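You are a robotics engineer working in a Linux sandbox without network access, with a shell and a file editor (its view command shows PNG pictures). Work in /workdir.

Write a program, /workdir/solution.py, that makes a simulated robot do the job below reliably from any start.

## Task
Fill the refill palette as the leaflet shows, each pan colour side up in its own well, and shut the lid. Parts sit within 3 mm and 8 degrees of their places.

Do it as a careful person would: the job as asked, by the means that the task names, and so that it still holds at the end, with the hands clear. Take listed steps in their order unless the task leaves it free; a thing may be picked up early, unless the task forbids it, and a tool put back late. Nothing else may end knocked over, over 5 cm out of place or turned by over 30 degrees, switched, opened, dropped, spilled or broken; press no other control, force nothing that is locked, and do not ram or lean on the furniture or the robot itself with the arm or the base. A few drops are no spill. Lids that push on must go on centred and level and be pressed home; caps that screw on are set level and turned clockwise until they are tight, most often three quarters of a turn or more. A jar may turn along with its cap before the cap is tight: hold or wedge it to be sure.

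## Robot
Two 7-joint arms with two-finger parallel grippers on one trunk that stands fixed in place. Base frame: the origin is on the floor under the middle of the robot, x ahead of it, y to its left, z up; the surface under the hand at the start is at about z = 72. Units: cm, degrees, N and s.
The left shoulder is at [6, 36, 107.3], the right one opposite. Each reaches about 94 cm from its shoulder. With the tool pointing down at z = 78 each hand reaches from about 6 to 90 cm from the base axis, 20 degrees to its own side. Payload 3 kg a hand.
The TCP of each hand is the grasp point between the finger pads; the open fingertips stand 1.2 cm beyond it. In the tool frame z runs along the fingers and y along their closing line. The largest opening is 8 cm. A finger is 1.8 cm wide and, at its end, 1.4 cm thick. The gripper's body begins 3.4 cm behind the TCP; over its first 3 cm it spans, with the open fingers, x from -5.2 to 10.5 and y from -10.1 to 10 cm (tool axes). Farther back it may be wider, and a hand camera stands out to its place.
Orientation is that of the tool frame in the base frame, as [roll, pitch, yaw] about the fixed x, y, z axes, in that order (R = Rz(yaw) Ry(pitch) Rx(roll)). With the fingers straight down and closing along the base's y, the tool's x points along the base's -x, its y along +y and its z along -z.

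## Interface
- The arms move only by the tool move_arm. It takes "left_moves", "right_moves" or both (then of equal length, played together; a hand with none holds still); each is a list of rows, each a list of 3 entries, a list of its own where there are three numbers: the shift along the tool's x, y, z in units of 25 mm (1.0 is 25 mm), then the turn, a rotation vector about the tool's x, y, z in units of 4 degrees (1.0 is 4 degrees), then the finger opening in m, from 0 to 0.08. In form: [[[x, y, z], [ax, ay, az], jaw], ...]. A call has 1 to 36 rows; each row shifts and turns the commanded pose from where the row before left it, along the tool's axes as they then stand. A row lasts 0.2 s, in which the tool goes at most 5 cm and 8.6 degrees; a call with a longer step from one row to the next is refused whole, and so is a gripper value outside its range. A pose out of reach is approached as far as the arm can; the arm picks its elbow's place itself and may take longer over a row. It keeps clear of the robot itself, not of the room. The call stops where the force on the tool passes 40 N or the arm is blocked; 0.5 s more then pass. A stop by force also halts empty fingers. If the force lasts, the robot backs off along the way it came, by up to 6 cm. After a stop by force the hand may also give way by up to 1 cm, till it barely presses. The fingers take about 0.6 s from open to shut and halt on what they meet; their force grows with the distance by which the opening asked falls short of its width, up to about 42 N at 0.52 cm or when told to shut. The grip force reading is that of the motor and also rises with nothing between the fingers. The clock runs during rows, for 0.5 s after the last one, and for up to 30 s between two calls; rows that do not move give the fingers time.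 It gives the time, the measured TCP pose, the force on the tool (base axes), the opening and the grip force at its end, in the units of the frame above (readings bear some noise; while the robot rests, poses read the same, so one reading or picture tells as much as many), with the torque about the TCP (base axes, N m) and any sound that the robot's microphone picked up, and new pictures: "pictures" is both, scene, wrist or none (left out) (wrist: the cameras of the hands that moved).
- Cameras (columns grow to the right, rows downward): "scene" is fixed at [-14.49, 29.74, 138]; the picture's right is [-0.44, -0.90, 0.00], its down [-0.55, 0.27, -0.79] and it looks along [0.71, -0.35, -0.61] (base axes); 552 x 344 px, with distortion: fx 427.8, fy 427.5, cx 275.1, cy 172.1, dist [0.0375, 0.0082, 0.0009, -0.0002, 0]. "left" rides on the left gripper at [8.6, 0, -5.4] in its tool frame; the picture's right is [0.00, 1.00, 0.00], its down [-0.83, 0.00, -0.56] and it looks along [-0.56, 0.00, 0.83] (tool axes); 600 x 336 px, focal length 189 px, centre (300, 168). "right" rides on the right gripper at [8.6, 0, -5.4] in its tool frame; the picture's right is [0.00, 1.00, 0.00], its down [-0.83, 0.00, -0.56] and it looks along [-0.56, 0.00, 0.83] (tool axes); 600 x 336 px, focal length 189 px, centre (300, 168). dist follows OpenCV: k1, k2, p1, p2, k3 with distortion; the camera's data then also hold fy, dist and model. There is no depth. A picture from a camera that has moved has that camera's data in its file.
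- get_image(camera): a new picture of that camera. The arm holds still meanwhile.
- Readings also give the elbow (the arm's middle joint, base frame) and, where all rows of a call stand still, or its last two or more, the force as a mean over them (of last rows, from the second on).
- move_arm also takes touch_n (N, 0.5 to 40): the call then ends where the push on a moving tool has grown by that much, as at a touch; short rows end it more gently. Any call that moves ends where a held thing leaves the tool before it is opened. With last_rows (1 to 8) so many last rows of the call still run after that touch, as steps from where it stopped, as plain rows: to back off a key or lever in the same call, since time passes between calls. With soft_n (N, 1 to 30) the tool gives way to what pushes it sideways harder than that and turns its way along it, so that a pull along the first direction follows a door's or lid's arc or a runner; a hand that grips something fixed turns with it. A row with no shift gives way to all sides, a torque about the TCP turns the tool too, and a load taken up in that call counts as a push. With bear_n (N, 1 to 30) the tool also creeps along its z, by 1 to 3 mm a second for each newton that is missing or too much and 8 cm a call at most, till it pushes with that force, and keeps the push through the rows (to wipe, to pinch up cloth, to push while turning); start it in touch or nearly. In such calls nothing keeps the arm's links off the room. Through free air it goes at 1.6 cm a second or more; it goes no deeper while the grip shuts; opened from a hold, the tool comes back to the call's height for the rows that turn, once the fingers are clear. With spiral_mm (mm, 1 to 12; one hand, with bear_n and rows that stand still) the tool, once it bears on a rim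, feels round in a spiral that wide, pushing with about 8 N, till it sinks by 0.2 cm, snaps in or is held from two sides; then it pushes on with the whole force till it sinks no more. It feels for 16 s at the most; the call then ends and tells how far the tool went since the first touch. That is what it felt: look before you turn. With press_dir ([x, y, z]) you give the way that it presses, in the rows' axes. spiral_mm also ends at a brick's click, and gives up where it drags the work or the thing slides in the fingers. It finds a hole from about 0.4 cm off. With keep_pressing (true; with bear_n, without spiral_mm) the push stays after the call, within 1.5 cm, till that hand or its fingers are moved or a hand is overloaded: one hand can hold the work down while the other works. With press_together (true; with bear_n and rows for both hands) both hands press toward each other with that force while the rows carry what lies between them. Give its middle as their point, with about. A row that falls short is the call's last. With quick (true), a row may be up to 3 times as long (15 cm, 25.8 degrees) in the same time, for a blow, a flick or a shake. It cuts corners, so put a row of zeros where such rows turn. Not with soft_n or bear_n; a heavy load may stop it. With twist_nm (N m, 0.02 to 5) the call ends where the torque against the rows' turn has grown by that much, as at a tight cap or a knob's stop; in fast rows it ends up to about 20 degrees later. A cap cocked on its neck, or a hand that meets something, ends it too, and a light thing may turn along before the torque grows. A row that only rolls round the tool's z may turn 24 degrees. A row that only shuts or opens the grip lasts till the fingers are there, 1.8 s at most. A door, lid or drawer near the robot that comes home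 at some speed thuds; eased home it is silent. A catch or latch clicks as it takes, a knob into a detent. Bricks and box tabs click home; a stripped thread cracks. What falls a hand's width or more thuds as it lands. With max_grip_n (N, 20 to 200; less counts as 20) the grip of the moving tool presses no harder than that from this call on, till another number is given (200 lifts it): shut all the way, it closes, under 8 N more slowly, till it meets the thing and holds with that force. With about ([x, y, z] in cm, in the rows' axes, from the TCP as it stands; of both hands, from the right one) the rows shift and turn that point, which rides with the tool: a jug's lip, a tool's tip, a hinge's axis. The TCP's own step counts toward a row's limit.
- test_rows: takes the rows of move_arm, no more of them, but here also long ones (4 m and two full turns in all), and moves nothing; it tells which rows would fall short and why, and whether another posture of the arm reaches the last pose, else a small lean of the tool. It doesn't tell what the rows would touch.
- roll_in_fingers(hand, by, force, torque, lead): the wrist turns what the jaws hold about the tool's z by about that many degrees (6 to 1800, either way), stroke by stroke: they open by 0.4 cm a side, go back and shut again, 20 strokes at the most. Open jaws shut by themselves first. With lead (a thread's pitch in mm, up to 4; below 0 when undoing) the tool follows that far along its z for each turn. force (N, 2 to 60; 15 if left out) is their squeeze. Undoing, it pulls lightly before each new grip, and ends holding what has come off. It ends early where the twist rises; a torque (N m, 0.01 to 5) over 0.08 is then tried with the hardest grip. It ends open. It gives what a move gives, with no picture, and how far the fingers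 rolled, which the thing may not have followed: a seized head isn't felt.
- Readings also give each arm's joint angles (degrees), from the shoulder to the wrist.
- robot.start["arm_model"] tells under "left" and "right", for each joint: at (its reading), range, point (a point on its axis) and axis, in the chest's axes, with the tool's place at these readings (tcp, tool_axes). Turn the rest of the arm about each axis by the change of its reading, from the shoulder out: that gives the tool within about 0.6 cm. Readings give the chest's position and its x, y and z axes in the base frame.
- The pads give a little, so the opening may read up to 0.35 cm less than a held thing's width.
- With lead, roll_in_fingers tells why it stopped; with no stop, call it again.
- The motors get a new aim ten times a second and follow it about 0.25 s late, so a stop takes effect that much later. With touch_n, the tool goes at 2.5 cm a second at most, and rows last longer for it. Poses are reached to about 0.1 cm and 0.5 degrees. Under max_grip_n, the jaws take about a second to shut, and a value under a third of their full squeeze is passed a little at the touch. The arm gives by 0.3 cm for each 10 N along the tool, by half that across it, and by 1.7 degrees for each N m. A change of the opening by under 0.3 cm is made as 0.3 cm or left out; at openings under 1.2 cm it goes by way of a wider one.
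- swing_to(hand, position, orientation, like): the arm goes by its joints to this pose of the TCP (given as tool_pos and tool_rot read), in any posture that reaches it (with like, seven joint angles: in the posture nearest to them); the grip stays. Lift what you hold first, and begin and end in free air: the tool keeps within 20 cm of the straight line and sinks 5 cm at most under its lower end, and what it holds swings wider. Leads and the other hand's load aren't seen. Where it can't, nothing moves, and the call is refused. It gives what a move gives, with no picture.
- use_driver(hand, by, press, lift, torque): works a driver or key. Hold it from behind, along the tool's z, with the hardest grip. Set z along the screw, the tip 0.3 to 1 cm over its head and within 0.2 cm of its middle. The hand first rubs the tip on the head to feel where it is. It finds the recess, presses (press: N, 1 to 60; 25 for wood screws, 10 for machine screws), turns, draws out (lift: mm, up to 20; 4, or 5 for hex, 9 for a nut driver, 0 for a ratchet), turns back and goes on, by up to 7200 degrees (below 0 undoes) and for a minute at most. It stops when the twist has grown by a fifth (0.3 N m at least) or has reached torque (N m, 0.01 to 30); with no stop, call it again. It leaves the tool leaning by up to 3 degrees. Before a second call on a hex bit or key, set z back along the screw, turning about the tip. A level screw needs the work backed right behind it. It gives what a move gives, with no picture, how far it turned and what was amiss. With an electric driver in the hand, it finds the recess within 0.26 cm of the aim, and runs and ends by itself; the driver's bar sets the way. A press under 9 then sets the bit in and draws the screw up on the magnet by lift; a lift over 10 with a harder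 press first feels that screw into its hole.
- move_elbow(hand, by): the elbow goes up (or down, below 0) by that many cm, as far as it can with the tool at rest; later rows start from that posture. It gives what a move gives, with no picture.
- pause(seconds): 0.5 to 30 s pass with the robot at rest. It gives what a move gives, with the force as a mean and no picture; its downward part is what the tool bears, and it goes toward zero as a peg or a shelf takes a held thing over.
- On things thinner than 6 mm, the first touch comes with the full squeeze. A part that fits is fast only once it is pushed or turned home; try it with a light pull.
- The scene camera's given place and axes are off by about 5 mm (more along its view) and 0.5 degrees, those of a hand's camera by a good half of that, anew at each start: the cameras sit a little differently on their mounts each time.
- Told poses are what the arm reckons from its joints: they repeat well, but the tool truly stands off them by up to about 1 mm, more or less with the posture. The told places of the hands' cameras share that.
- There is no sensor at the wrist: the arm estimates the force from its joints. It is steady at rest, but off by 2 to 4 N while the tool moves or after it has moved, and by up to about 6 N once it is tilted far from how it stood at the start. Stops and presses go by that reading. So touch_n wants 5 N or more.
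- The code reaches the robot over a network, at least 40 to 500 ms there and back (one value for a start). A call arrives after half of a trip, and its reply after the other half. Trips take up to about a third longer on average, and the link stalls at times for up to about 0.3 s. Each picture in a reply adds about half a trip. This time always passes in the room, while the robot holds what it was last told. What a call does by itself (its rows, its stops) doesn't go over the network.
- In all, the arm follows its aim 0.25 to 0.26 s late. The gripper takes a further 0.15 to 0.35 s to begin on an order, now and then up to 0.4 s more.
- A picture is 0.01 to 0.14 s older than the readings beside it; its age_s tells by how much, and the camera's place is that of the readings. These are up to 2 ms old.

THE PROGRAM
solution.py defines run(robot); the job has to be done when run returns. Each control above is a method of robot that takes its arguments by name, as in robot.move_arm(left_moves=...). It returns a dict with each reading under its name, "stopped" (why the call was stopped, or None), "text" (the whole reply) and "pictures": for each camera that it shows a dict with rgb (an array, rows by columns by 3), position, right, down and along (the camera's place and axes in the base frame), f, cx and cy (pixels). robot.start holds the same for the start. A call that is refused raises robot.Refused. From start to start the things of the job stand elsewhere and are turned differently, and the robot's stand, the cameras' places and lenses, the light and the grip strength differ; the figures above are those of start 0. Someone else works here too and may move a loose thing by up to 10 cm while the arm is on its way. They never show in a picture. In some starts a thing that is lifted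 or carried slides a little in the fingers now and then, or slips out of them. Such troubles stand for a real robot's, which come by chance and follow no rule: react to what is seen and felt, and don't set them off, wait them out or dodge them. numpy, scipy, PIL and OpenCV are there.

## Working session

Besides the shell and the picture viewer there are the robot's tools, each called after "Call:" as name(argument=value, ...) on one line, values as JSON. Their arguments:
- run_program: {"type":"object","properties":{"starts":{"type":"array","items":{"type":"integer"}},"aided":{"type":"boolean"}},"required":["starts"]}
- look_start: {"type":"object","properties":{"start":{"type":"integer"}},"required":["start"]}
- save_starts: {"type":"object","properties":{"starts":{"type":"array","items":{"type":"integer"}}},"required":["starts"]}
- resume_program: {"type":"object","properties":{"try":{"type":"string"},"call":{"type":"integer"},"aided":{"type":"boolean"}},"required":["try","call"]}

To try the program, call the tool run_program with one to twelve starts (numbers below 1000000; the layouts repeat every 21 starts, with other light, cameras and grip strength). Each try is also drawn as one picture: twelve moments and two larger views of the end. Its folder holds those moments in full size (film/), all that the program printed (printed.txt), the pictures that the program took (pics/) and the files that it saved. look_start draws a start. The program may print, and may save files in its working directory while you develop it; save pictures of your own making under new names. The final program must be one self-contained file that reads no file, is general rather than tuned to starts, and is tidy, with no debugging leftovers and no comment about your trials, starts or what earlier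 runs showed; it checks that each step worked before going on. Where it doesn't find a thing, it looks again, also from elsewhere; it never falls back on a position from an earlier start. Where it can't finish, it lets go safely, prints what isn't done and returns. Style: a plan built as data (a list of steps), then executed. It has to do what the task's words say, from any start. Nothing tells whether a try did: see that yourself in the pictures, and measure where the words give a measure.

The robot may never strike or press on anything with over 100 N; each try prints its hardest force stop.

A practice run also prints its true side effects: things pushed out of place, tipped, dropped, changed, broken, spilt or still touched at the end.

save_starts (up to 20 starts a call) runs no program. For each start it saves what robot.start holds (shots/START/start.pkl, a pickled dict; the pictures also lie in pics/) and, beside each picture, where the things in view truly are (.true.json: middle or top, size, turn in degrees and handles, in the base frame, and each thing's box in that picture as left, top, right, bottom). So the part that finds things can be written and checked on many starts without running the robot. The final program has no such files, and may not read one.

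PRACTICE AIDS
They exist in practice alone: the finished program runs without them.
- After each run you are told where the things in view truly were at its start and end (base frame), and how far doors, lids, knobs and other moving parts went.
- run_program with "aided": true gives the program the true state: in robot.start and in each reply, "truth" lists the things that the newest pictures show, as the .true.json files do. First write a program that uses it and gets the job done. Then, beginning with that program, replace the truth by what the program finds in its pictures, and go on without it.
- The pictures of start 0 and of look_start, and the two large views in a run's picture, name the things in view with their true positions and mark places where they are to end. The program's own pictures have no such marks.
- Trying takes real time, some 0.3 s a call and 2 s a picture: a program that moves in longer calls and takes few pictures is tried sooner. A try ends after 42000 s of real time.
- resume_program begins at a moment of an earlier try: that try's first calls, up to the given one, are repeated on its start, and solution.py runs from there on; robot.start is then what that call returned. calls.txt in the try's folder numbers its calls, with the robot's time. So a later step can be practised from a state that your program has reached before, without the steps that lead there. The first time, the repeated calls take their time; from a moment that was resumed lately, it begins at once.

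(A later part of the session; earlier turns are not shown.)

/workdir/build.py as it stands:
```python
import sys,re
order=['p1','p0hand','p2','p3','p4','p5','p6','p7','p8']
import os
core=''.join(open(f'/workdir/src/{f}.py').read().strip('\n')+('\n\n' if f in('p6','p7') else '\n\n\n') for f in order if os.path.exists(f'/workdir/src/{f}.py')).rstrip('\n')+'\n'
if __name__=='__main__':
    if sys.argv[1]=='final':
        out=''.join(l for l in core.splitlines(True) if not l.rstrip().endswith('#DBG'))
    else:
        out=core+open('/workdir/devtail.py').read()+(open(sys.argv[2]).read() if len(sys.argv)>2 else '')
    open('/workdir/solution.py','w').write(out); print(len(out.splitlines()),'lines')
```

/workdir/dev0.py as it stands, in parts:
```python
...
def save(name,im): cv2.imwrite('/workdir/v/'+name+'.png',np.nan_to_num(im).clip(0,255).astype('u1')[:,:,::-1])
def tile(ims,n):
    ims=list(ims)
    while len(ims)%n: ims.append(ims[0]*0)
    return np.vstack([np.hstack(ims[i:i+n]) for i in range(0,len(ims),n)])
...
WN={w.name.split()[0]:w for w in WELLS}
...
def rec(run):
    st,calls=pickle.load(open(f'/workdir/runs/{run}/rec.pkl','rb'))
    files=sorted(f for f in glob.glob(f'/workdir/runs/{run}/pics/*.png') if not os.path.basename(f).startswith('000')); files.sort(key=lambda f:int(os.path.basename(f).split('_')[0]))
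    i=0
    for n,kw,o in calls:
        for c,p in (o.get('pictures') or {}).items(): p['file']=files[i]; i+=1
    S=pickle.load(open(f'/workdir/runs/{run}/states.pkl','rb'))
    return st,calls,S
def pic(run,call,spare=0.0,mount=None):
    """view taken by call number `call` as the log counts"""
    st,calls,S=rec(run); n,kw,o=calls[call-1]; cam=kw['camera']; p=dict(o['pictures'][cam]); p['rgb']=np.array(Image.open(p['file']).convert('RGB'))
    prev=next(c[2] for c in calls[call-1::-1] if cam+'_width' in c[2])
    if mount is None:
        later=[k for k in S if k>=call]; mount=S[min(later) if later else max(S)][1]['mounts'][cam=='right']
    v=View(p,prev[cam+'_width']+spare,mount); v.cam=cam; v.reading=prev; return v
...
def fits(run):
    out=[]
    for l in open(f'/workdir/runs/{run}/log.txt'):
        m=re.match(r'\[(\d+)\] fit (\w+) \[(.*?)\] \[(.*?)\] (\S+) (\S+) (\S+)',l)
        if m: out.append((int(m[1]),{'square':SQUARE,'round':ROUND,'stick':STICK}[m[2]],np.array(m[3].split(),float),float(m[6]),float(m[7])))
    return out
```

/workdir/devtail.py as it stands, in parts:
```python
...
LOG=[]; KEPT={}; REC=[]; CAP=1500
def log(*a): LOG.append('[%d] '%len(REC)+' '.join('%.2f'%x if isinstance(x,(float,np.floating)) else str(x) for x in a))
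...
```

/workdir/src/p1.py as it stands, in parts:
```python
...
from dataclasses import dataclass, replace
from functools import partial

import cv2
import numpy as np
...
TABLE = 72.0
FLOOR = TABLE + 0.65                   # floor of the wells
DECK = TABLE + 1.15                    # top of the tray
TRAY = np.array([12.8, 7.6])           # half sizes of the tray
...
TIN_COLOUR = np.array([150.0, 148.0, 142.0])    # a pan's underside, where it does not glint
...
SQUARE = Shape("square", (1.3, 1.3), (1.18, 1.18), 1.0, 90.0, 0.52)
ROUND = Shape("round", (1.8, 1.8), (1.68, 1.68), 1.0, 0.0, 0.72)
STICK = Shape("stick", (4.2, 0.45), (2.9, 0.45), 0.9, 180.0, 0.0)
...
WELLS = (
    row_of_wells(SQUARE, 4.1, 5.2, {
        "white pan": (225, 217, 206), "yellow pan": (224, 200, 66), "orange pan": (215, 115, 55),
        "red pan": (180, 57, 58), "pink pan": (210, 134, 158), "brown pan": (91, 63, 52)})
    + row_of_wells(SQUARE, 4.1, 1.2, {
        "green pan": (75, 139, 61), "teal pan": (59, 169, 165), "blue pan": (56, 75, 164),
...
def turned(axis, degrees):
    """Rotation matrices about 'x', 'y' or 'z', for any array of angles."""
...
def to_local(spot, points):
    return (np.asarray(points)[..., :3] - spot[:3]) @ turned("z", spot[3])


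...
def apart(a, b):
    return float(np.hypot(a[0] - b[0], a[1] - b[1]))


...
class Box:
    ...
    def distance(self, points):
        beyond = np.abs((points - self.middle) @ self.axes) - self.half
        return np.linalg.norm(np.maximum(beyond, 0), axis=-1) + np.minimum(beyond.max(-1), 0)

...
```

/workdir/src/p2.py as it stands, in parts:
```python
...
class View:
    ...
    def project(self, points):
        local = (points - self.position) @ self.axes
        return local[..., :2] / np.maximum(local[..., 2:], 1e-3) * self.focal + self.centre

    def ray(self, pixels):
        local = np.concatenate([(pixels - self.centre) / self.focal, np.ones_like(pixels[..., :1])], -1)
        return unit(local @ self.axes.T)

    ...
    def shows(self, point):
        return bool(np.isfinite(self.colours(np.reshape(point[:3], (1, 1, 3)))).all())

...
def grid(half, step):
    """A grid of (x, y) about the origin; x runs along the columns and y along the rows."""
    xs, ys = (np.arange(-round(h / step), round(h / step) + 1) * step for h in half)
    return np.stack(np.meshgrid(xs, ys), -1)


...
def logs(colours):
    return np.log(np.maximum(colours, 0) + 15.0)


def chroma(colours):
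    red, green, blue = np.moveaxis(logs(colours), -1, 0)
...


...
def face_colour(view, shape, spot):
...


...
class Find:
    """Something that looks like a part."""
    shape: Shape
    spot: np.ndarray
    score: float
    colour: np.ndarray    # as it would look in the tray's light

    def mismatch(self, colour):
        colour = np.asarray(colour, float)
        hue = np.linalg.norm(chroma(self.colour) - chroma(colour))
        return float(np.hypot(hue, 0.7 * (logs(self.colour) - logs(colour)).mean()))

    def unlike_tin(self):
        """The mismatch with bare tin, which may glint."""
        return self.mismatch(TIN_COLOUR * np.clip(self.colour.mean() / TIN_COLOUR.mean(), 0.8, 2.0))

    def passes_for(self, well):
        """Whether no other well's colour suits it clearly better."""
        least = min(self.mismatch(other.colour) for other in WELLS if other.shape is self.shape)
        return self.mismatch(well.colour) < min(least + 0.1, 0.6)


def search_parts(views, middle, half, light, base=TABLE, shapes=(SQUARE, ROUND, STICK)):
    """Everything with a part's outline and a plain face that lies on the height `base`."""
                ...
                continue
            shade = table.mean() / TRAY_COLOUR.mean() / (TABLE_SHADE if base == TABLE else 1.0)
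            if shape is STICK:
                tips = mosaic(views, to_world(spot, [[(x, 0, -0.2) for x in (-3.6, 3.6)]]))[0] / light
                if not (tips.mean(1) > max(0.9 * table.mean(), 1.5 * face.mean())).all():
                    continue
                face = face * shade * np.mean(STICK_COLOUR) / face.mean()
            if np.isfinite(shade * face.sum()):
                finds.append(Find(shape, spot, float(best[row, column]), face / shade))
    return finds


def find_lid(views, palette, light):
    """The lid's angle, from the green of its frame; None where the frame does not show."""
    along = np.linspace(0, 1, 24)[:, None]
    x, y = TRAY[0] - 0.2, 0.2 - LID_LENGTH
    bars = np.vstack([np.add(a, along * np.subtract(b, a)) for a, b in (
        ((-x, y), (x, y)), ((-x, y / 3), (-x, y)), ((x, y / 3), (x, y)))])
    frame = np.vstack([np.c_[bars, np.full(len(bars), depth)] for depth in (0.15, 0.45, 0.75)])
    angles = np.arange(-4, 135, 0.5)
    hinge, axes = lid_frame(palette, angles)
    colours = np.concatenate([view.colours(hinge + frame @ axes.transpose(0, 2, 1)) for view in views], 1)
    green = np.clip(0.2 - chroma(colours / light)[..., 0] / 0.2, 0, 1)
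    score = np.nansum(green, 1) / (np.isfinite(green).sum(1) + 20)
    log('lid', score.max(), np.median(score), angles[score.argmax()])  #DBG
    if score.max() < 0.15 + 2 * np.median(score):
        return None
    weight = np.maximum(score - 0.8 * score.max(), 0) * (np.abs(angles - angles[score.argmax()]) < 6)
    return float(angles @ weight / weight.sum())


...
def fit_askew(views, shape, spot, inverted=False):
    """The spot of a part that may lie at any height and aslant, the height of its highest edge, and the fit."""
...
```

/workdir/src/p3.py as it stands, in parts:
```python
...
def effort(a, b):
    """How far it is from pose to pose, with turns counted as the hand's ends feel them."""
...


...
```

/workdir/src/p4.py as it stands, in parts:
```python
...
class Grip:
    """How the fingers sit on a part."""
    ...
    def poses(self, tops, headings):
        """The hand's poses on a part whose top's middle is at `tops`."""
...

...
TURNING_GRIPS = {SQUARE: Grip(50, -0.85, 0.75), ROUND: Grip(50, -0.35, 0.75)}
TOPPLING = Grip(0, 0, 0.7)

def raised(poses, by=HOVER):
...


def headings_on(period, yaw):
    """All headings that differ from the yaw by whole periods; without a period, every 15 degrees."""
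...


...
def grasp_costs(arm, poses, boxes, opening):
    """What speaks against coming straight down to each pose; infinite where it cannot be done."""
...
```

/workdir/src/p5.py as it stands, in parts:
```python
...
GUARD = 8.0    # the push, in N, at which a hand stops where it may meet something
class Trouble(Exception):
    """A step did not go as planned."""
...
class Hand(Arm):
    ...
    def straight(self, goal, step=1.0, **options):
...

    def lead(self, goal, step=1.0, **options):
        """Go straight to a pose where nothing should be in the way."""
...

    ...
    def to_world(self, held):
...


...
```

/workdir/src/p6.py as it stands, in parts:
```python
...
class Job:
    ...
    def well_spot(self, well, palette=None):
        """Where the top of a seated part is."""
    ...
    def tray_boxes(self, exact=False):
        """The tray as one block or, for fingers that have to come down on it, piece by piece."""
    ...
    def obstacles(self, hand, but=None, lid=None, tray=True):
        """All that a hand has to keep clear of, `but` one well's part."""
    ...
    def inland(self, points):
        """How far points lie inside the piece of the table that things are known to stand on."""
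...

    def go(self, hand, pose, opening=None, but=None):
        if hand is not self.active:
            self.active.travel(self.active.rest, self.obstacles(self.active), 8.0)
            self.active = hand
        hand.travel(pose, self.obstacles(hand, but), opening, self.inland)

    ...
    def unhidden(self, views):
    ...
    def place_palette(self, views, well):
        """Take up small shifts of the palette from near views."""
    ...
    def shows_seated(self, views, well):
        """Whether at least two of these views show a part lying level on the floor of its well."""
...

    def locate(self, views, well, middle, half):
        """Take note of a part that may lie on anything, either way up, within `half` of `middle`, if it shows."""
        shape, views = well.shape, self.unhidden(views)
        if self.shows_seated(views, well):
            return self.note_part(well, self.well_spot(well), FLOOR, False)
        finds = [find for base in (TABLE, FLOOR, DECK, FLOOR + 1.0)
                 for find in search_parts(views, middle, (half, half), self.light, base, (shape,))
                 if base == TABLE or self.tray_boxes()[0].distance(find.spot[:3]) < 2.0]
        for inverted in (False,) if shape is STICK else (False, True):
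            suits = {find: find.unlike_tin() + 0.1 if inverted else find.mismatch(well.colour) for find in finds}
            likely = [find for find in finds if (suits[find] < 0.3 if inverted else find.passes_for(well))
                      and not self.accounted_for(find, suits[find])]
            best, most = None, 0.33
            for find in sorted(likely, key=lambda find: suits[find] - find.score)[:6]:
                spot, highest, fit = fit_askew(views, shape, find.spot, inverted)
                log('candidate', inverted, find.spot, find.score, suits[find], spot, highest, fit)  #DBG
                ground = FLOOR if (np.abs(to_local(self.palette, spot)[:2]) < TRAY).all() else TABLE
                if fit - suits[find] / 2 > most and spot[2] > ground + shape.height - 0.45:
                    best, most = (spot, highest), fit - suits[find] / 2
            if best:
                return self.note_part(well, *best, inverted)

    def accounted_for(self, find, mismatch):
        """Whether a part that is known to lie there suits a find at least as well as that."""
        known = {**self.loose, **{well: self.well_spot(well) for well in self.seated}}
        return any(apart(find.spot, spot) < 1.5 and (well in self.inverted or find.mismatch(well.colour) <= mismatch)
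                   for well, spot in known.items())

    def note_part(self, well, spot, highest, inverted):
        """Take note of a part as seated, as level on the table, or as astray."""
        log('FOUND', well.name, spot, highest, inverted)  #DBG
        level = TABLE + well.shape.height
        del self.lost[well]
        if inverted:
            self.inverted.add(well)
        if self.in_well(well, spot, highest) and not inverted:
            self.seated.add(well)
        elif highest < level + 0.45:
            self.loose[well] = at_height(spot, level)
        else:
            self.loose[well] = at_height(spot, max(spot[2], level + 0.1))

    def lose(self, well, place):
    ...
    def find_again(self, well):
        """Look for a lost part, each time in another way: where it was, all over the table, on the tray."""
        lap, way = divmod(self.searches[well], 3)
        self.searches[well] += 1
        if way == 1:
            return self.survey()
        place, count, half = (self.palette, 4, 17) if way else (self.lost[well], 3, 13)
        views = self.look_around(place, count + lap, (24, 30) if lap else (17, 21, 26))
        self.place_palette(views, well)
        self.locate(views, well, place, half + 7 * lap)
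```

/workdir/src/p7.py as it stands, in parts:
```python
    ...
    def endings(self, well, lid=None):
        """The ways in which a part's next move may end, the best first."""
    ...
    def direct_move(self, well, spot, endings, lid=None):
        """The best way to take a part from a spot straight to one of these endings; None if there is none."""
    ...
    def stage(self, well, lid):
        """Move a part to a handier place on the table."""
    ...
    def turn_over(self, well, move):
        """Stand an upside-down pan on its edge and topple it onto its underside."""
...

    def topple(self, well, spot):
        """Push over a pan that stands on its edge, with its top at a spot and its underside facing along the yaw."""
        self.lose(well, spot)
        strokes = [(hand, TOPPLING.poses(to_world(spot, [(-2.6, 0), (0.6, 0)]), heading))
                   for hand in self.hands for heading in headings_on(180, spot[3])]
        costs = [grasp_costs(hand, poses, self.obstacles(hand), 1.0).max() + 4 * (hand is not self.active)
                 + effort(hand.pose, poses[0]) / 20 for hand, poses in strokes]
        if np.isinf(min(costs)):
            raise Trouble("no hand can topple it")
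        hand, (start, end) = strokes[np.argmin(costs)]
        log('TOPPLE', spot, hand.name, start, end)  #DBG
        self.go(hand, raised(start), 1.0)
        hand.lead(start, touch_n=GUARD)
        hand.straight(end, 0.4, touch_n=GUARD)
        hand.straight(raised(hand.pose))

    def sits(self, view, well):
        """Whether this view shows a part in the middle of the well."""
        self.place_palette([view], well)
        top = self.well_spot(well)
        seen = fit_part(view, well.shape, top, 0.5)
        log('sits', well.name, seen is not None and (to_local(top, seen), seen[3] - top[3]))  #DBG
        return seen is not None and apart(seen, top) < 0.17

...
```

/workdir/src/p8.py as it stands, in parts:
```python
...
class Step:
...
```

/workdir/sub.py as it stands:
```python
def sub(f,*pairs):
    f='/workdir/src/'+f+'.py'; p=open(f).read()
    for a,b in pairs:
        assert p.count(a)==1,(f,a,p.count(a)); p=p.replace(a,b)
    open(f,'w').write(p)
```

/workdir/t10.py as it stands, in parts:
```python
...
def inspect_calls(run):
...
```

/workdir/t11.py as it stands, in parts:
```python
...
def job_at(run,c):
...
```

```bash
cd /workdir && W=170 ./lg 015_start18 0 999 'STEP|TURN|TOPPLE|STANDING|FOUND|TROUBLE|STAGE|SEAT|put |held \[|survey|found' | head -70
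```

```text
[0] STEP raise the hands
[5] STEP find the palette and its parts
[20] survey [53.25 -8.75 72.65 177.] 0.79
[20] found [53.25 -8.75 72.65 177.] 112.34 [48.5 -25.75 72. -167.31] 78 {'whi': ([80.0, 7.6, 73.0, 60.0], 0.66, 0.08), 'yel': ([83.0, 15.2, 73.0, 50.0], 0.45, 0.08), 'ora
[29] found [53.34 -8.49 72.65 176.75] 111.80 [48.59 -25.49 72. -168.31] 74 {'whi': ([79.8, 7.2, 73.0, 60.0], 0.67, 0.08), 'yel': ([82.9, 15.0, 73.0, 50.0], 0.51, 0.11), '
[29] STEP calibrate the right hand's camera
[42] STEP spoil red
[42] TURN red pan left Grip(tilt=50, shift=-0.85, bite=0.75) [82.4 -1.29 73.71 20. 50.] [78. 1.28 74.37 90. -32.] 25.35
[52] held [-0.06 -0.01 1.14 0.05] [0.01 -0.01 0.06 -0.05 0.5] None
[60] put [0.05 -0.01 -0.01 0.09 0.1] [78.05 0.62 73.42 90.09]
[69] STANDING red pan [78.05 0.12 74.6 90.09]
[69] TROUBLE spoil red no hand can topple it
[69] STEP fill red
[90] survey [53.25 -8.5 72.65 177.] 0.83
[90] found [53.25 -8.5 72.65 176.5] 111.76 [48.5 -25.75 72. -168.31] 48 {'whi': ([79.9, 7.2, 73.0, 60.0], 0.67, 0.11), 'yel': ([83.0, 15.0, 73.0, 50.0], 0.43, 0.08), 'ora
[90] found [53.25 -8.5 72.65 176.5] 111.76 [48.5 -25.75 72. -168.31] 48 {'whi': ([79.9, 7.2, 73.0, 60.0], 0.67, 0.11), 'yel': ([83.0, 15.0, 73.0, 50.0], 0.43, 0.08), 'ora
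[110] FOUND red pan [79.76 7.22 72.92 57.72] 72.95 True
[110] STAGE red pan left G-10,0 0 [79.76 7.22 73.62 147.72 -10.] [76. -2. 73.62 127.72 -10.] 29.34
[113] TROUBLE fill red it was not where it had been
[121] FOUND red pan [74.73 14.85 72.98 61.58] 73.01 True
[121] TURN red pan left Grip(tilt=50, shift=-0.85, bite=0.75) [75.14 15.59 73.71 241.58 50.] [76.36 11.38 74.37 120. -32.] 22.69
[128] held [-0. -0. 1.1 -180.16] [-0.01 -0. -0.01 0.16 0.3] None
[138] put [0.1 0. -0.07 -0.19 -0.1] [76.75 10.88 73.37 119.81]
[140] TOPPLE [77. 10.44 74.6 119.81] left [78.29 8.19 75.1 119.81 0.] [76.7 10.96 75.1 119.81 0.]
[156] FOUND red pan [75.89 12.31 72.98 28.85] 73.07 True
[156] TURN red pan left Grip(tilt=50, shift=-0.85, bite=0.75) [75.48 13.06 73.71 298.85 50.] [76.36 11.38 74.37 120. -32.] 20.59
[163] held [-0.13 0.02 1.17 -269.71] [0.04 -0.02 0.14 -0.29 0.] None
[172] put [0.03 0.03 0.04 0.15 -0.3] [76.76 10.78 73.49 120.15]
[174] TOPPLE [77.01 10.34 74.6 120.15] left [78.32 8.1 75.1 120.15 0.] [76.71 10.86 75.1 120.15 0.]
[186] FOUND red pan [75.98 12.11 72.86 29.06] 72.98 True
[186] TURN red pan left Grip(tilt=50, shift=-0.85, bite=0.75) [75.57 12.85 73.71 299.06 50.] [76.36 11.38 74.37 120. -32.] 20.57
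[195] held [0.01 -0.02 1.16 -269.84] [-0.03 0.03 0.03 -0.16 -0.1] None
[203] put [0.07 0.03 -0.03 -0.34 -0.1] [76.74 10.88 73.36 119.66]
[205] TOPPLE [76.98 10.45 74.6 119.66] left [78.27 8.19 75.1 119.66 0.] [76.69 10.97 75.1 119.66 0.]
[221] FOUND red pan [75.96 12.21 73.02 30.03] 73.04 True
[221] TURN red pan left Grip(tilt=50, shift=-0.85, bite=0.75) [75.53 12.95 73.71 300.03 50.] [76.36 11.38 74.37 120. -32.] 20.60
[230] held [-0.01 -0. 1.11 -270.2] [-0. -0.01 0.01 0.2 0.] None
[239] put [-0.01 0.01 0.04 -0.04 0.2] [76.65 10.88 73.47 119.96]
[241] TOPPLE [76.9 10.45 74.6 119.96] left [78.2 8.19 75.1 119.96 0.] [76.6 10.97 75.1 119.96 0.]
[253] FOUND red pan [75.86 12.23 72.93 29.04] 73.03 True
[253] TURN red pan left Grip(tilt=50, shift=-0.85, bite=0.75) [75.44 12.97 73.71 299.04 50.] [76.36 11.38 74.37 120. -32.] 20.59
[262] held [-0.04 0.04 1.15 -270.02] [0.04 0.02 0.06 0.02 -0.] None
[270] put [0.03 0.02 -0.01 -0.01 -0.] [76.71 10.84 73.41 119.99]
[272] TOPPLE [76.96 10.41 74.6 119.99] left [78.26 8.16 75.1 119.99 0.] [76.66 10.93 75.1 119.99 0.]
[284] FOUND red pan [75.73 12.39 72.93 29.2] 72.95 True
[284] TURN red pan left Grip(tilt=50, shift=-0.85, bite=0.75) [75.32 13.14 73.71 299.2 50.] [76.36 11.38 74.37 120. -32.] 20.62
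[294] held [0.02 0.03 1.15 -269.95] [0. 0.05 0.01 -0.05 0.2] None
[302] put [0.01 0.03 0.06 -0.1 0.] [76.67 10.9 73.45 119.9]
[304] TOPPLE [76.91 10.46 74.6 119.9] left [78.21 8.21 75.1 119.9 0.] [76.62 10.98 75.1 119.9 0.]
[318] FOUND red pan [75.82 12.22 73.05 29.6] 73.06 True
[318] TURN red pan left Grip(tilt=50, shift=-0.85, bite=0.75) [75.4 12.96 73.71 299.6 50.] [76.36 11.38 74.37 120. -32.] 20.60
[327] held [0.03 0. 1.12 -269.93] [-0.01 0.03 -0.01 -0.07 0.1] None
[336] put [-0.02 0.05 -0.08 -0.19 -0.1] [76.63 10.93 73.32 119.81]
[338] TOPPLE [76.88 10.5 74.6 119.81] left [78.17 8.24 75.1 119.81 0.] [76.58 11.02 75.1 119.81 0.]
[344] TROUBLE fill red it does not get nearer to its well
[344] STEP spoil rose
[344] TURN rose blush left Grip(tilt=50, shift=-0.35, bite=0.75) [34.45 -0.27 73.71 30. 50.] [35. -0.57 74.37 30. -32.] 16.95
[351] held [-0.3 0.04 0.75 -30.32] [-0.05 0.02 -0. 0.32 -0.1] None
[361] put [0.07 -0.08 0. 0.24 0.] [34.51 -0.98 73.89 30.24]
[370] STANDING rose blush [34.08 -1.23 75.6 30.24]
[370] TOPPLE [34.08 -1.23 75.6 30.24] left [31.83 -2.54 76.1 210.24 0.] [34.59 -0.92 76.1 210.24 0.]
[374] STEP fill rose
[381] FOUND red pan [75.77 12.41 72.98 29.03] 73.05 True
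[387] FOUND rose blush [35.76 0.45 72.98 2.03] 73.06 True
[387] TURN rose blush left Grip(tilt=50, shift=-0.35, bite=0.75) [35.59 0.14 73.71 62.03 50.] [35.43 1. 74.37 60. -32.] 17.00
[392] held [-0.33 0.02 0.79 -59.9] [-0.04 -0.03 0.05 -0.1 -0.2] None
[403] put [-0.07 0.04 -0.06 -0. 0.1] [35.01 0.44 73.81 60.]
[405] TOPPLE [34.76 0. 75.6 60.] left [33.46 -2.25 76.1 60. 0.] [35.06 0.52 76.1 60. 0.]
[416] FOUND rose blush [35.4 2.65 72.94 29.62] 72.96 False
[416] SEAT rose blush left G0,0 [35.4 2.65 73.78 89.62 0.] [56.39 -5.68 74.43 86.74 0.] 6.59
```

```bash
cd /workdir && python - <<'E'
from dev0 import *
run='015_start18'; st,calls,S=rec(run)
G=[i+1 for i,c in enumerate(calls) if c[0]=='get_image']
rows=[]
def row(end,spot,n=3):
    cs=[c for c in G if c<=end][-n:]; print(cs); o=[]
    for c in cs:
        v=pic(run,c); p=v.project(np.array(spot)).round().astype(int); im=np.pad(v.rgb,((40,40),(40,40),(0,0)))[p[1]+5:p[1]+75,p[0]+5:p[0]+75]
        o.append(cv2.resize(im,(196,196),interpolation=cv2.INTER_CUBIC))
    return o
ims=row(69,(78,0.2,73.3))+row(370,(34.1,-1.2,73.8))+row(156,(75.9,12.3,73))+row(186,(75.9,12.2,73))+row(387,(35.8,0.4,73))+row(221,(75.9,12.2,73))
save('a',tile(ims,6))
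E
./lg 015_start18 100 390 'askew|candid' | cut -c1-130 | head -40
```

```text
[64, 66, 69]
[365, 367, 370]
[148, 151, 156]
[182, 184, 186]
[383, 385, 387]
[213, 216, 221]
[110] askew True [79.76 7.22 72.92 57.72 1.61 0.31 -0.11] 0.78
[110] candidate True [79.7 7.32 73. 60.] 0.75 0.11 [79.76 7.22 72.92 57.72] 72.95 0.78
[110] askew True [60.03 -9.46 73.5 -8.64 -2.23 3.61 -0.26] 0.26
[110] candidate True [60.5 -9.33 74.15 0.] 0.28 0.16 [60.03 -9.46 73.5 -8.64] 73.60 0.26
[110] askew True [59.49 -9.94 72.83 -2.81 -3.62 -0.17 -0.02] 0.23
[110] candidate True [59.6 -9.78 73. 0.] 0.29 0.17 [59.49 -9.94 72.83 -2.81] 72.91 0.23
[110] askew True [60.66 -9.34 74.2 2.81 -6.18 -8.35 -0.31] 0.23
[110] candidate True [60.8 -9.03 74.65 0.] 0.26 0.15 [60.66 -9.34 74.2 2.81] 74.44 0.23
[110] askew True [59.72 -9.77 73.11 86.19 0.33 -3. -0.1] 0.23
[110] candidate True [60.05 -9.63 73.65 80.] 0.26 0.17 [59.72 -9.77 73.11 86.19] 73.18 0.23
[110] askew True [62. -5.92 72.6 -4.77 23.05 5.66 -0.18] 0.18
[110] candidate True [62. -5.43 73. 0.] 0.31 0.24 [62. -5.92 72.6 -4.77] 73.12 0.18
[121] askew False [78.07 0.86 72.45 89.92 13.7 -1.98 -0.02] 0.25
[121] candidate False [77.96 0.32 73. 70.] 0.17 0.46 [78.07 0.86 72.45 89.92] 72.76 0.25
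[121] askew True [74.73 14.85 72.98 61.58 -1.34 0.4 -0.13] 0.78
[121] candidate True [74.81 15.02 73. 60.] 0.75 0.11 [74.73 14.85 72.98 61.58] 73.01 0.78
[121] askew True [80.72 -5.82 72.79 50.79 11.81 -23.08 0.21] 0.14
[121] candidate True [81.56 -5.53 73. 50.] 0.12 0.19 [80.72 -5.82 72.79 50.79] 73.36 0.14
[121] askew True [85.3 -4.76 72.74 27.61 9.43 -40.99 0.03] 0.19
[121] candidate True [85.16 -4.03 73. 40.] 0.14 0.24 [85.3 -4.76 72.74 27.61] 73.61 0.19
[121] askew True [78. -2.17 74.21 84.41 18.78 24.07 0.16] 0.16
[121] candidate True [78.26 -2.83 73. 70.] 0.11 0.21 [78. -2.17 74.21 84.41] 74.87 0.16
[121] askew True [80.36 -5.58 72.48 68.25 11.61 3.39 -0.] 0.14
[121] candidate True [80.21 -5.08 73. 70.] 0.10 0.20 [80.36 -5.58 72.48 68.25] 72.76 0.14
[121] askew True [76.99 -2.21 73.65 -22.59 33.9 1.45 0.17] 0.16
[121] candidate True [76.01 -2.68 73. 0.] 0.12 0.22 [76.99 -2.21 73.65 -22.59] 74.38 0.16
[156] askew False [78.08 0.7 73.47 -0.02 -3.11 82.91 -0.01] 0.33
[156] candidate False [78.05 0.39 73. 10.] 0.19 0.49 [78.08 0.7 73.47 -0.02] 74.76 0.33
[156] askew True [75.89 12.31 72.98 28.85 3.82 1.04 -0.] 0.57
[156] candidate True [75.95 12.39 73. 30.] 0.65 0.13 [75.89 12.31 72.98 28.85] 73.07 0.57
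[156] askew True [65.62 -2.13 74.1 86.01 19.71 1.76 -0.12] 0.34
[156] candidate True [65.9 -1.71 74.15 70.] 0.24 0.20 [65.62 -2.13 74.1 86.01] 74.54 0.34
[156] askew True [65.38 -2.5 73.65 82. 9.23 6.43 -0.06] 0.35
[156] candidate True [65.45 -2.16 73.65 70.] 0.22 0.20 [65.38 -2.5 73.65 82.] 73.90 0.35
[156] askew True [65.92 -1.46 74.72 92.61 14.46 -5.78 -0.1] 0.36
[156] candidate True [66.05 -1.11 74.65 70.] 0.19 0.20 [65.92 -1.46 74.72 92.61] 75.07 0.36
[156] askew True [80.91 -0.87 72.99 51.24 -0.56 -10.49 0.03] 0.11
[156] candidate True [80.9 -0.81 73. 40.] 0.16 0.20 [80.91 -0.87 72.99 51.24] 73.22 0.11
[156] askew True [65.14 -2.85 73.02 -6.34 3.41 5.55 -0.06] 0.46
[156] candidate True [65.3 -2.61 73. 0.] 0.15 0.20 [65.14 -2.85 73.02 -6.34] 73.17 0.46
```

View /workdir/v/a.png

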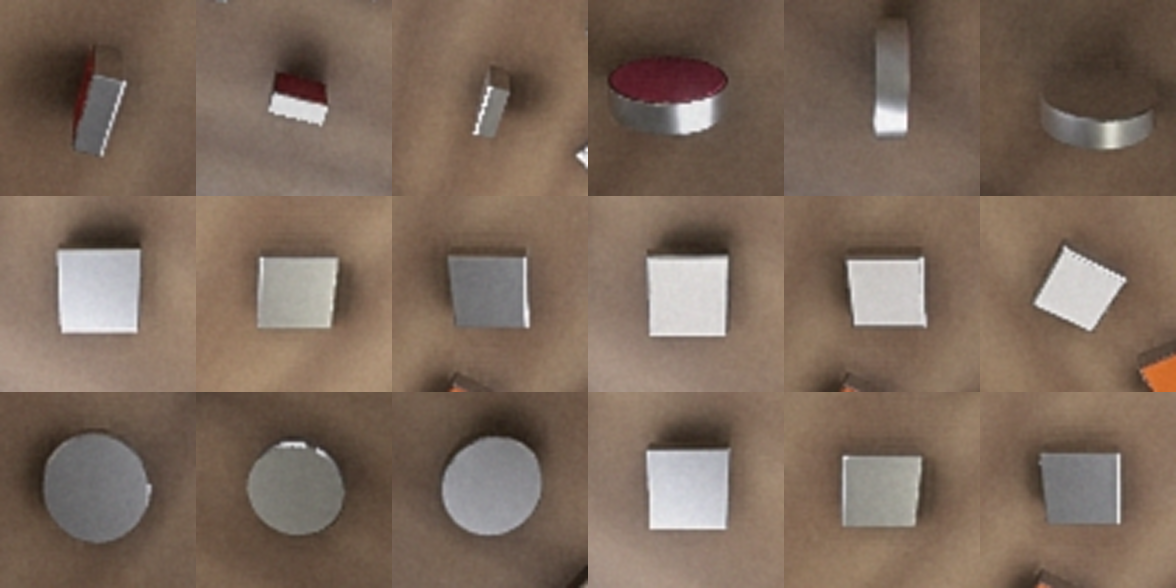

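```bash
cd /workdir && cat > t18.py <<'E'
from dev0 import *
from t11 import job_at
import t10
def meas(tag,vs,shape,spot):
    vs=[v for v in vs if v.shows(spot)]
    if len(vs)<2: return
    fit_askew(vs,shape,np.array(spot,float),True); l=LOG[-1]; p=np.array(re.search(r'True \[(.*?)\]',l)[1].split(),float)
    F=np.array([face_colour(v,shape,p[:4]) for v in vs]); 
    print('%-22s g %.2f z %.2f fit %s spread %.2f hue %.3f'%(tag,p[6],p[2]-spot[2],l.split()[-1],np.ptp(logs(F).mean(1)),np.linalg.norm(np.ptp(chroma(F),axis=0))),F.mean(1).round())
def last(run,end,n=3):
    st,calls,S=rec(run); return [pic(run,c) for c in [i+1 for i,c in enumerate(calls) if c[0]=='get_image' and i<end][-n:]]
r='015_start18'
for e in (156,221,284): meas('DOWN white',last(r,e),SQUARE,(75.9,12.3,73,29))
for e in (186,253): meas('up white',last(r,e),SQUARE,(75.9,12.2,73,29))
meas('DOWN rose',last(r,387),ROUND,(35.76,0.45,73,0))
meas('DOWN peach',last('014_start7',645),ROUND,np.r_[to_world(job_at('014_start7',645).palette,(5.4,-3.3))[:2],74.15,0])
for e in (69,121,156,186): meas('up grey',last(r,e),SQUARE,(85.2,9.3,73,80))
for run in ('013_start0','013_start18','014_start1','014_start3'):
    cs=t10.inspect_calls(run); job=job_at(run,cs[0]); vs=job.unhidden([pic(run,c) for c in cs]); job.place_palette(vs,WELLS[9])
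    for n in ('white','grey','highlighter'): meas('seated '+n,vs,WN[n].shape,job.well_spot(WN[n]))
E
python t18.py
```

```text
DOWN white             g -0.00 z -0.03 fit 0.57 spread 0.50 hue 0.097 [206. 169. 119.]
DOWN white             g -0.06 z 0.07 fit 0.60 spread 0.47 hue 0.102 [208. 152. 125.]
DOWN white             g -0.09 z -0.06 fit 0.58 spread 0.50 hue 0.072 [194. 115. 112.]
up white               g -0.06 z -0.14 fit 0.80 spread 0.06 hue 0.007 [214. 200. 210.]
up white               g -0.07 z -0.08 fit 0.82 spread 0.04 hue 0.006 [210. 218. 219.]
DOWN rose              g -0.05 z -0.03 fit 0.63 spread 0.23 hue 0.097 [111. 115. 144.]
DOWN peach             g -0.08 z 0.01 fit 0.57 spread 0.71 hue 0.045 [118. 255. 122.]
up grey                g -0.11 z 0.00 fit 0.66 spread 0.13 hue 0.004 [127. 147.]
up grey                g -0.12 z -0.05 fit 0.66 spread 0.06 hue 0.006 [135. 133. 127.]
up grey                g -0.11 z -0.06 fit 0.64 spread 0.10 hue 0.011 [143. 148. 133.]
up grey                g -0.09 z -0.13 fit 0.69 spread 0.07 hue 0.005 [139. 128. 130.]
seated white           g -0.07 z -0.05 fit 0.55 spread 0.05 hue 0.009 [204. 215. 208.]
seated grey            g -0.14 z -0.06 fit 0.60 spread 0.08 hue 0.009 [174. 166. 159.]
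seated highlighter     g -0.11 z 0.02 fit 0.56 spread 0.09 hue 0.099 [238. 229. 217.]
seated white           g -0.05 z -0.11 fit 0.55 spread 0.11 hue 0.009 [147. 130. 140.]
seated grey            g -0.13 z -0.01 fit 0.61 spread 0.13 hue 0.006 [91. 79. 92.]
seated highlighter     g -0.12 z -0.05 fit 0.72 spread 0.09 hue 0.005 [168. 155. 170.]
seated white           g -0.09 z -0.15 fit 0.65 spread 0.04 hue 0.003 [215. 206. 215.]
seated grey            g -0.13 z -0.10 fit 0.58 spread 0.13 hue 0.002 [134. 116. 124.]
seated highlighter     g -0.14 z -0.03 fit 0.68 spread 0.06 hue 0.003 [215. 202. 206.]
seated white           g -0.06 z -0.10 fit 0.72 spread 0.01 hue 0.001 [235. 232.]
seated grey            g -0.07 z -0.13 fit 0.55 spread 0.17 hue 0.022 [113. 137. 129.]
seated highlighter     g -0.19 z -0.05 fit 0.74 spread 0.09 hue 0.031 [215. 227. 207.]
```

```bash
cd /workdir && python - <<'E'
from sub import sub
sub('p2',('''    def unlike_tin(self):
        """The mismatch with bare tin, which may glint."""
        return self.mismatch(TIN_COLOUR * np.clip(self.colour.mean() / TIN_COLOUR.mean(), 0.8, 2.0))
''','''    def is_tin(self):
        """Whether it is a pan's underside, which has no colour and shines differently from each side."""
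        return self.shine > 0.28 and self.mismatch(TIN_COLOUR * np.clip(self.colour.mean() / 150, 0.7, 2.0)) < 0.2
'''),
('''    colour: np.ndarray    # as it would look in the tray's light
''','''    colour: np.ndarray    # as it would look in the tray's light
    shine: float          # how much that differs from view to view
'''),
('''        """Whether no other well's colour suits it clearly better."""''','''        """Whether it shows a colour, and no other well's colour suits it clearly better."""'''),
('''        return self.mismatch(well.colour) < min(least + 0.1, 0.6)
''','''        return self.mismatch(well.colour) < min(least + 0.1, 0.6) and (self.shape is STICK or not self.is_tin())


def shine(views, shape, spot):
    faces = np.array([face_colour(view, shape, spot) for view in views if view.shows(spot)]).reshape(-1, 3)
    hues = chroma(faces[faces.max(1) < 240])
    return float(np.hypot(np.ptp(logs(faces).mean(1)), 4 * np.linalg.norm(np.ptp(hues, 0)))) if len(hues) else 0.0
'''),
('''float(best[row, column]), face / shade))''','''float(best[row, column]), face / shade, shine(views, shape, spot)))'''),
('''def find_lid(''','''def search_standing(views, shape, middle, half, light, base):
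    """The clearest strip of bare tin that could be the top of a pan on its edge: its spot, and its score."""
    step = 0.15
    field = grid((half, half), step) + middle[:2]
    colours = np.array([view.colours(np.dstack([field, np.full(field.shape[:2], base + 2 * shape.half[0] - 0.1)]))
                        for view in views]) / light
    red, yellow = np.moveaxis(np.abs(chroma(colours)), -1, 0)
    tin = np.clip((0.085 - red) / 0.05, 0, 1) * (yellow < 0.2) * (colours.mean(-1) > 60)
    hidden = ndimage.maximum_filter(np.isnan(tin), (1, 15, 15))
    best = None, 0.0
    for yaw in range(0, 180, 10):
        across, along = np.moveaxis(np.abs(grid((1.65, 1.65), step) @ turned("z", yaw)[:2, :2]), -1, 0)
        strip, flanks = (along < 1.0) & (across < 0.35), (along < 1.0) & (np.abs(across - 0.95) < 0.25)
        scores = [cv2.filter2D(image, -1, strip / strip.sum() - flanks / flanks.sum()) for image in np.nan_to_num(tin)]
        score = np.where(hidden, 1, scores).min(0) * ((~hidden).sum(0) > 2)
        at = np.unravel_index(score.argmax(), score.shape)
        if score[at] > best[1]:
            best = np.array([*field[at], base + 2 * shape.half[0], yaw]), float(score[at])
    return best


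def find_lid('''))
E
cat > t19.py <<'E'
from dev0 import *
from t11 import job_at
def triples(run):
    st,calls,S=rec(run); G=[i+1 for i,c in enumerate(calls) if c[0]=='get_image']
    for l in open(f'runs/{run}/log.txt'):
        if ' FOUND ' in l or ' STANDING ' in l:
            c=int(l[1:l.index(']')]); yield c,l.split()[1:3],[g for g in G if g<=c][-3:]
for run in sys.argv[1:]:
    for c,tag,cs in triples(run):
        job=job_at(run,c); vs=job.unhidden([pic(run,g) for g in cs]); v=vs[0]; d=v.ray(v.centre+[0,-28]); mid=v.position+d*(DECK-v.position[2])/d[2]; t=time.time()
        R=[max((search_standing(vs,sh,mid,13,job.light,b) for b in (TABLE,DECK)),key=lambda r:r[1]) for sh in (SQUARE,ROUND)]
        print(run[:3]+run[9:],c,*tag,*['%.2f %s'%(s,'' if s<0.3 else p.round(1)) for p,s in R])
E
python t19.py 015_start18 014_start1 014_start3 014_start7 013_start0 2>&1 | cut -c1-110
```

```text
01518 69 STANDING red 1.00 [77.9  0.2 74.6 90. ] 0.58 [77.9  0.3 75.6 80. ]
01518 110 FOUND red 1.00 [77.9  0.1 74.6 90. ] 0.59 [ 78.5   0.4  75.6 100. ]
01518 121 FOUND red 0.97 [78.   0.1 74.6 90. ] 0.48 [ 78.1   0.7  75.6 100. ]
01518 156 FOUND red 0.80 [78.4  0.  74.6 90. ] 0.59 [77.6  0.9 75.6 80. ]
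01518 186 FOUND red 0.79 [78.3  0.  74.6 90. ] 0.66 [ 78.    0.9  75.6 100. ]
01518 221 FOUND red 0.78 [78.4  0.1 74.6 90. ] 0.59 [ 78.1   0.9  75.6 100. ]
01518 253 FOUND red 0.75 [ 78.4   0.1  74.6 100. ] 0.58 [ 77.9   0.9  75.6 100. ]
01518 284 FOUND red 0.79 [78.   0.  74.6 90. ] 0.58 [78.2  0.9 75.6 90. ]
01518 318 FOUND red 0.76 [77.8 -0.  74.6 90. ] 0.64 [ 77.8   0.9  75.6 100. ]
01518 370 STANDING rose 0.84 [34.  -0.5 75.8 20. ] 0.90 [34.  -0.5 75.6 20. ]
01518 381 FOUND red 0.76 [78.3  0.1 74.6 90. ] 0.59 [ 77.5   1.   75.6 100. ]
01518 387 FOUND rose 0.30 [35.5  0.2 75.8 70. ] 0.32 [35.6  0.2 75.6 80. ]
01518 416 FOUND rose 0.22  0.16 
0141 160 FOUND orange 0.35 [63.5 -3.7 74.6 70. ] 0.19 
0141 200 FOUND orange 0.43 [ 62.8  -5.1  74.6 170. ] 0.19 
0141 223 FOUND red 0.43 [62.8 -4.9 74.6 10. ] 0.22 
0141 275 FOUND green 0.40 [ 75.1  -4.4  74.6 100. ] 0.24 
0141 308 FOUND green 0.42 [ 63.5  -4.8  74.6 170. ] 0.26 
0141 484 FOUND blue 0.41 [ 63.1  -4.8  74.6 170. ] 0.22 
0141 570 FOUND grey 0.39 [ 49.   -0.4  74.6 170. ] 0.35 [47.9 -0.1 75.6 90. ]
0141 593 FOUND black 0.42 [ 48.8  -0.1  74.6 160. ] 0.35 [47.5 -0.1 75.6 90. ]
0141 669 FOUND highlighter 0.39 [63.8 -4.5 74.6 10. ] 0.27 
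0141 684 FOUND rose 0.37 [49.   0.6 74.6 80. ] 0.29 
0143 151 FOUND yellow 0.37 [64.3 11.1 74.6 80. ] 0.19 
0143 408 FOUND purple 0.10  0.08 
0143 419 FOUND grey 0.35 [ 73.3 -17.8  74.6  20. ] 0.21 
0147 169 FOUND yellow 0.04  0.04 
0147 207 FOUND orange 0.10  0.03 
0147 242 FOUND orange 0.35 [ 53.1  25.2  74.6 120. ] 0.12 
0147 284 FOUND red 0.08  0.04 
0147 411 FOUND black 0.07  0.06 
0147 489 FOUND first 0.12  0.14 
0147 506 FOUND second 0.36 [ 62.1  12.2  74.6 130. ] 0.29 
0147 539 FOUND second 0.42 [63.5 12.4 74.6 50. ] 0.36 [ 63.3  10.9  76.8 150. ]
0147 590 FOUND peach 0.37 [ 62.   12.4  74.6 120. ] 0.30 [ 62.   12.1  75.6 130. ]
0147 622 FOUND peach 0.38 [ 63.3  11.6  74.6 150. ] 0.29 
0147 796 FOUND peach 0.47 [ 60.2   8.9  74.6 140. ] 0.30 [60.8 11.9 76.8  0. ]
0130 323 FOUND grey 0.24  0.21 
0130 389 FOUND first 0.32 [ 51.5   3.3  74.6 170. ] 0.18 
```

```bash
cd /workdir && python - <<'E'
from sub import sub
p=open('src/p6.py').read(); i=p.index('    def locate('); j=p.index('    def note_part(')
p=p[:i]+'''    def locate(self, views, well, middle, half):
        """Take note of a part that may lie on anything, either way up, within `half` of `middle`, if it shows."""
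        shape = well.shape
        finds = [find for base in (TABLE, FLOOR, DECK, FLOOR + 1.0)
                 for find in search_parts(views, middle, (half, half), self.light, base, (shape,))
                 if base == TABLE or self.tray_boxes()[0].distance(find.spot[:3]) < 2.0]
        flaws = {find: find.mismatch(well.colour) for find in finds if find.passes_for(well)}
        flaws |= {find: 0.25 for find in finds if find.is_tin() and shape is not STICK}
        best, most = None, 0.33
        likely = sorted((find for find in flaws if not self.taken(find.spot)), key=lambda find: flaws[find] - find.score)
        for find in likely[:8]:
            inverted = not find.passes_for(well)
            spot, highest, fit = fit_askew(views, shape, find.spot, inverted)
            log('candidate', inverted, find.spot, find.score, flaws[find], find.shine, spot, highest, fit)  #DBG
            ground = FLOOR if (np.abs(to_local(self.palette, spot)[:2]) < TRAY).all() else TABLE
            if fit - flaws[find] / 2 > most and spot[2] > ground + shape.height - 0.45 and not self.taken(spot):
                best, most = (spot, highest, inverted), fit - flaws[find] / 2
        if best:
            self.note_part(well, *best)

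    def taken(self, spot):
        """Whether a known part lies at a spot."""
        known = [*self.loose.values(), *map(self.well_spot, self.seated)]
        return any(apart(spot, other) < 0.9 and spot[2] < other[2] + 0.45 for other in known)

'''+p[j:]
open('src/p6.py','w').write(p)
sub('p6',('''        self.place_palette(views, well)
        self.locate(views, well, place, half + 7 * lap)
''','''        self.place_palette(views, well)
        views, half = self.unhidden(views), half + 7 * lap
        standing, score = max((search_standing(views, well.shape, place, half, self.light, base)
                               for base in (TABLE, FLOOR, DECK)), key=lambda result: result[1])
        log('standing', standing, score)  #DBG
        if self.shows_seated(views, well):
            self.note_part(well, self.well_spot(well), FLOOR, False)
        elif score > 0.62 and well.shape is not STICK:
            self.topple(well, standing, (0, 180))
        else:
            self.locate(views, well, place, half)
'''))
p=open('src/p7.py').read(); i=p.index('    def topple('); j=p.index('    def sits(')
p=p[:i]+'''    def topple(self, well, spot, turns=(0,)):
        """Push over a pan that stands on its edge with its top at a spot, along the yaw or so far turned from it."""
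        self.lose(well, spot)
        pan, options = Box.standing(spot, (well.shape.height / 2, well.shape.half[0])), []
        for hand, grip, turn in product(self.hands, TOPPLING_GRIPS, turns):
            tops = to_world(spot + (0, 0, 0, turn), [(-3.3, 0), (1.2, 0)])
            starts, ends = (grip.poses(top, headings_on(90, spot[3])) for top in tops)
            costs = np.maximum(grasp_costs(hand, starts, self.obstacles(hand) + [pan], 0.0),
                               grasp_costs(hand, ends, self.obstacles(hand), 0.0))
            costs += grip.tilt / 8 + effort(hand.pose, starts) / 15 + np.maximum(6 - self.inland(tops[1:]), 0)
            options += [(cost, hand, start, end) for cost, start, end in zip(costs, starts, ends)]
        cost, hand, start, end = min(options, key=lambda option: option[0])
        log('TOPPLE', spot, hand.name, start, end, cost)  #DBG
        if np.isinf(cost):
            raise Trouble("no hand can topple it")
        self.go(hand, raised(start), 0.0, more=[pan])
        hand.lead(start, touch_n=GUARD)
        hand.straight(end, 0.4, touch_n=GUARD)
        hand.straight(raised(hand.pose))

'''+p[j:]
open('src/p7.py','w').write(p)
sub('p6',('''    def go(self, hand, pose, opening=None, but=None):''','''    def go(self, hand, pose, opening=None, but=None, more=()):'''),
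('''self.active.rest, self.obstacles(self.active), 8.0)''','''self.active.rest, [*self.obstacles(self.active), *more], 8.0)'''),
('''self.obstacles(hand, but), opening, self.inland)''','''[*self.obstacles(hand, but), *more], opening, self.inland)'''))
sub('p4',("TOPPLING = Grip(0, 0, 0.7)","TOPPLING_GRIPS = [Grip(tilt, 0, 0.7) for tilt in (0, 15, 30, 45)]"))
sub('p1',("from functools import partial\n","from functools import partial\nfrom itertools import product\n"))
E
cat > xflip.py <<'E'

WN={w.name.split()[0]:w for w in WELLS}
_fit_part=fit_part; PRETEND=[False]; LEAVE=('red','rose')
def fit_part(view,shape,spot,reach=0.4,swing=8.0,inverted=False): return _fit_part(view,shape,spot,reach,swing,inverted and not PRETEND[0])
_topple=Job.topple
def topple(s,well,spot,*a):
    if PRETEND[0] and well.name.split()[0] in LEAVE: s.lose(well,spot); log('STANDING',well.name,spot)
    else: _topple(s,well,spot,*a)
Job.topple=topple
def spoil(job,well):
    PRETEND[0]=True; job.inverted.add(well)
    try:
        for _ in range(3):
            m=job.direct_move(well,job.loose[well],job.endings(well))
            if m: job.turn_over(well,m); break
            job.stage(well,job.lid)
    finally: PRETEND[0]=False
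PLAN=PLAN[:3]+[s for n in ('red','rose','grey','white','highlighter') for s in (Step('spoil '+n,spoil,(WN[n],),tries=1),Step('fill '+n,Job.fill,(WN[n],),tries=2))]
CAP=520
E
python build.py dev xflip.py
```

```text
2001 lines
```

Call:
run_program(starts=[2], aided=true)

```text
start 2: the program ran to its end; ended at 945 s after 520 calls; force stops 1, the hardest at 40 N; side effects: rp cheek0 is still touched; picture: runs/016_start2/film.png
truly, at the start (base frame, cm): refill palette middle [50.0, -7.8, 72.6], turned 180.0 degrees; white eyeshadow pan middle [58.6, 5.9, 72.5], turned 171.0 degrees; yellow eyeshadow pan middle [77.7, -10.4, 72.5], turned 108.0 degrees; orange eyeshadow pan middle [62.0, -21.0, 72.5], turned -104.0 degrees; red eyeshadow pan middle [73.4, 9.8, 72.5], turned 49.0 degrees; pink eyeshadow pan middle [73.3, -18.4, 72.5], turned 132.0 degrees; brown eyeshadow pan middle [44.0, 11.2, 72.5], turned 176.0 degrees; green eyeshadow pan middle [78.5, 3.8, 72.5], turned 122.0 degrees; teal eyeshadow pan middle [66.1, 6.4, 72.5], turned 131.0 degrees; blue eyeshadow pan middle [53.7, 8.2, 72.5], turned -72.0 degrees; purple eyeshadow pan middle [66.5, 12.8, 72.5], turned 57.0 degrees; grey eyeshadow pan middle [84.7, 2.8, 72.5], turned -41.0 degrees; black eyeshadow pan middle [82.9, -28.1, 72.5], turned 175.0 degrees; highlighter pan middle [30.3, 5.5, 72.5], turned -87.0 degrees; rose blush pan middle [29.1, 13.6, 72.5], turned -3.0 degrees; peach blush pan middle [25.4, -5.2, 72.5], turned -163.0 degrees
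truly, at the end (base frame, cm): refill palette middle [49.9, -7.8, 72.6], turned 180.0 degrees; white eyeshadow pan middle [60.1, -13.0, 73.2], turned 90.0 degrees; yellow eyeshadow pan middle [77.7, -10.4, 72.5], turned 108.0 degrees; orange eyeshadow pan middle [62.0, -21.0, 72.5], turned -104.0 degrees; red eyeshadow pan middle [47.9, -13.0, 73.2], turned 90.0 degrees; pink eyeshadow pan middle [73.3, -18.4, 72.5], turned 132.0 degrees; brown eyeshadow pan middle [44.0, 11.2, 72.5], turned 176.0 degrees; teal eyeshadow pan middle [66.1, 6.4, 72.5], turned 131.0 degrees; blue eyeshadow pan middle [53.7, 8.2, 72.5], turned -72.0 degrees; grey eyeshadow pan middle [43.8, -8.9, 73.2], turned 180.0 degrees; black eyeshadow pan middle [82.9, -28.1, 72.5], turned 175.0 degrees; highlighter pan middle [58.7, -4.9, 73.9], turned -59.0 degrees; rose blush pan middle [52.8, -4.8, 73.1], turned 26.0 degrees; peach blush pan middle [25.4, -5.2, 72.5], turned -163.0 degrees; bronzer pan middle [31.5, -0.4, 72.5], turned 70.0 degrees; eyeshadow applicator middle [32.1, -12.1, 72.5], turned -91.0 degrees
options)
           ~~~~~~~~~^^^^^^^^^^^^^^^^^^^^^^^^^^^^^^^^^^^^^^^^^^^^^^^^^^^^^^^^^^^^^^^^^^^^
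  File "solution.py", line 1105, in play
    self.note(self.robot.move_arm(**{f"{self.name}_moves": rows[first:first + 36]}, **options))
              ~~~~~~~~~~~~~~~~~~~^^^^^^^^^^^^^^^^^^^^^^^^^^^^^^^^^^^^^^^^^^^^^^^^^^^^^^^^^^^^^
  File "solution.py", line 1961, in call
    if len(REC)>=CAP: raise RuntimeError('call cap')
                      ^^^^^^^^^^^^^^^^^^^^^^^^^^^^^^
RuntimeError: call cap

520 calls; slips 2 troubles 3 ['stops so far: 1, the hardest at 40 N']
```

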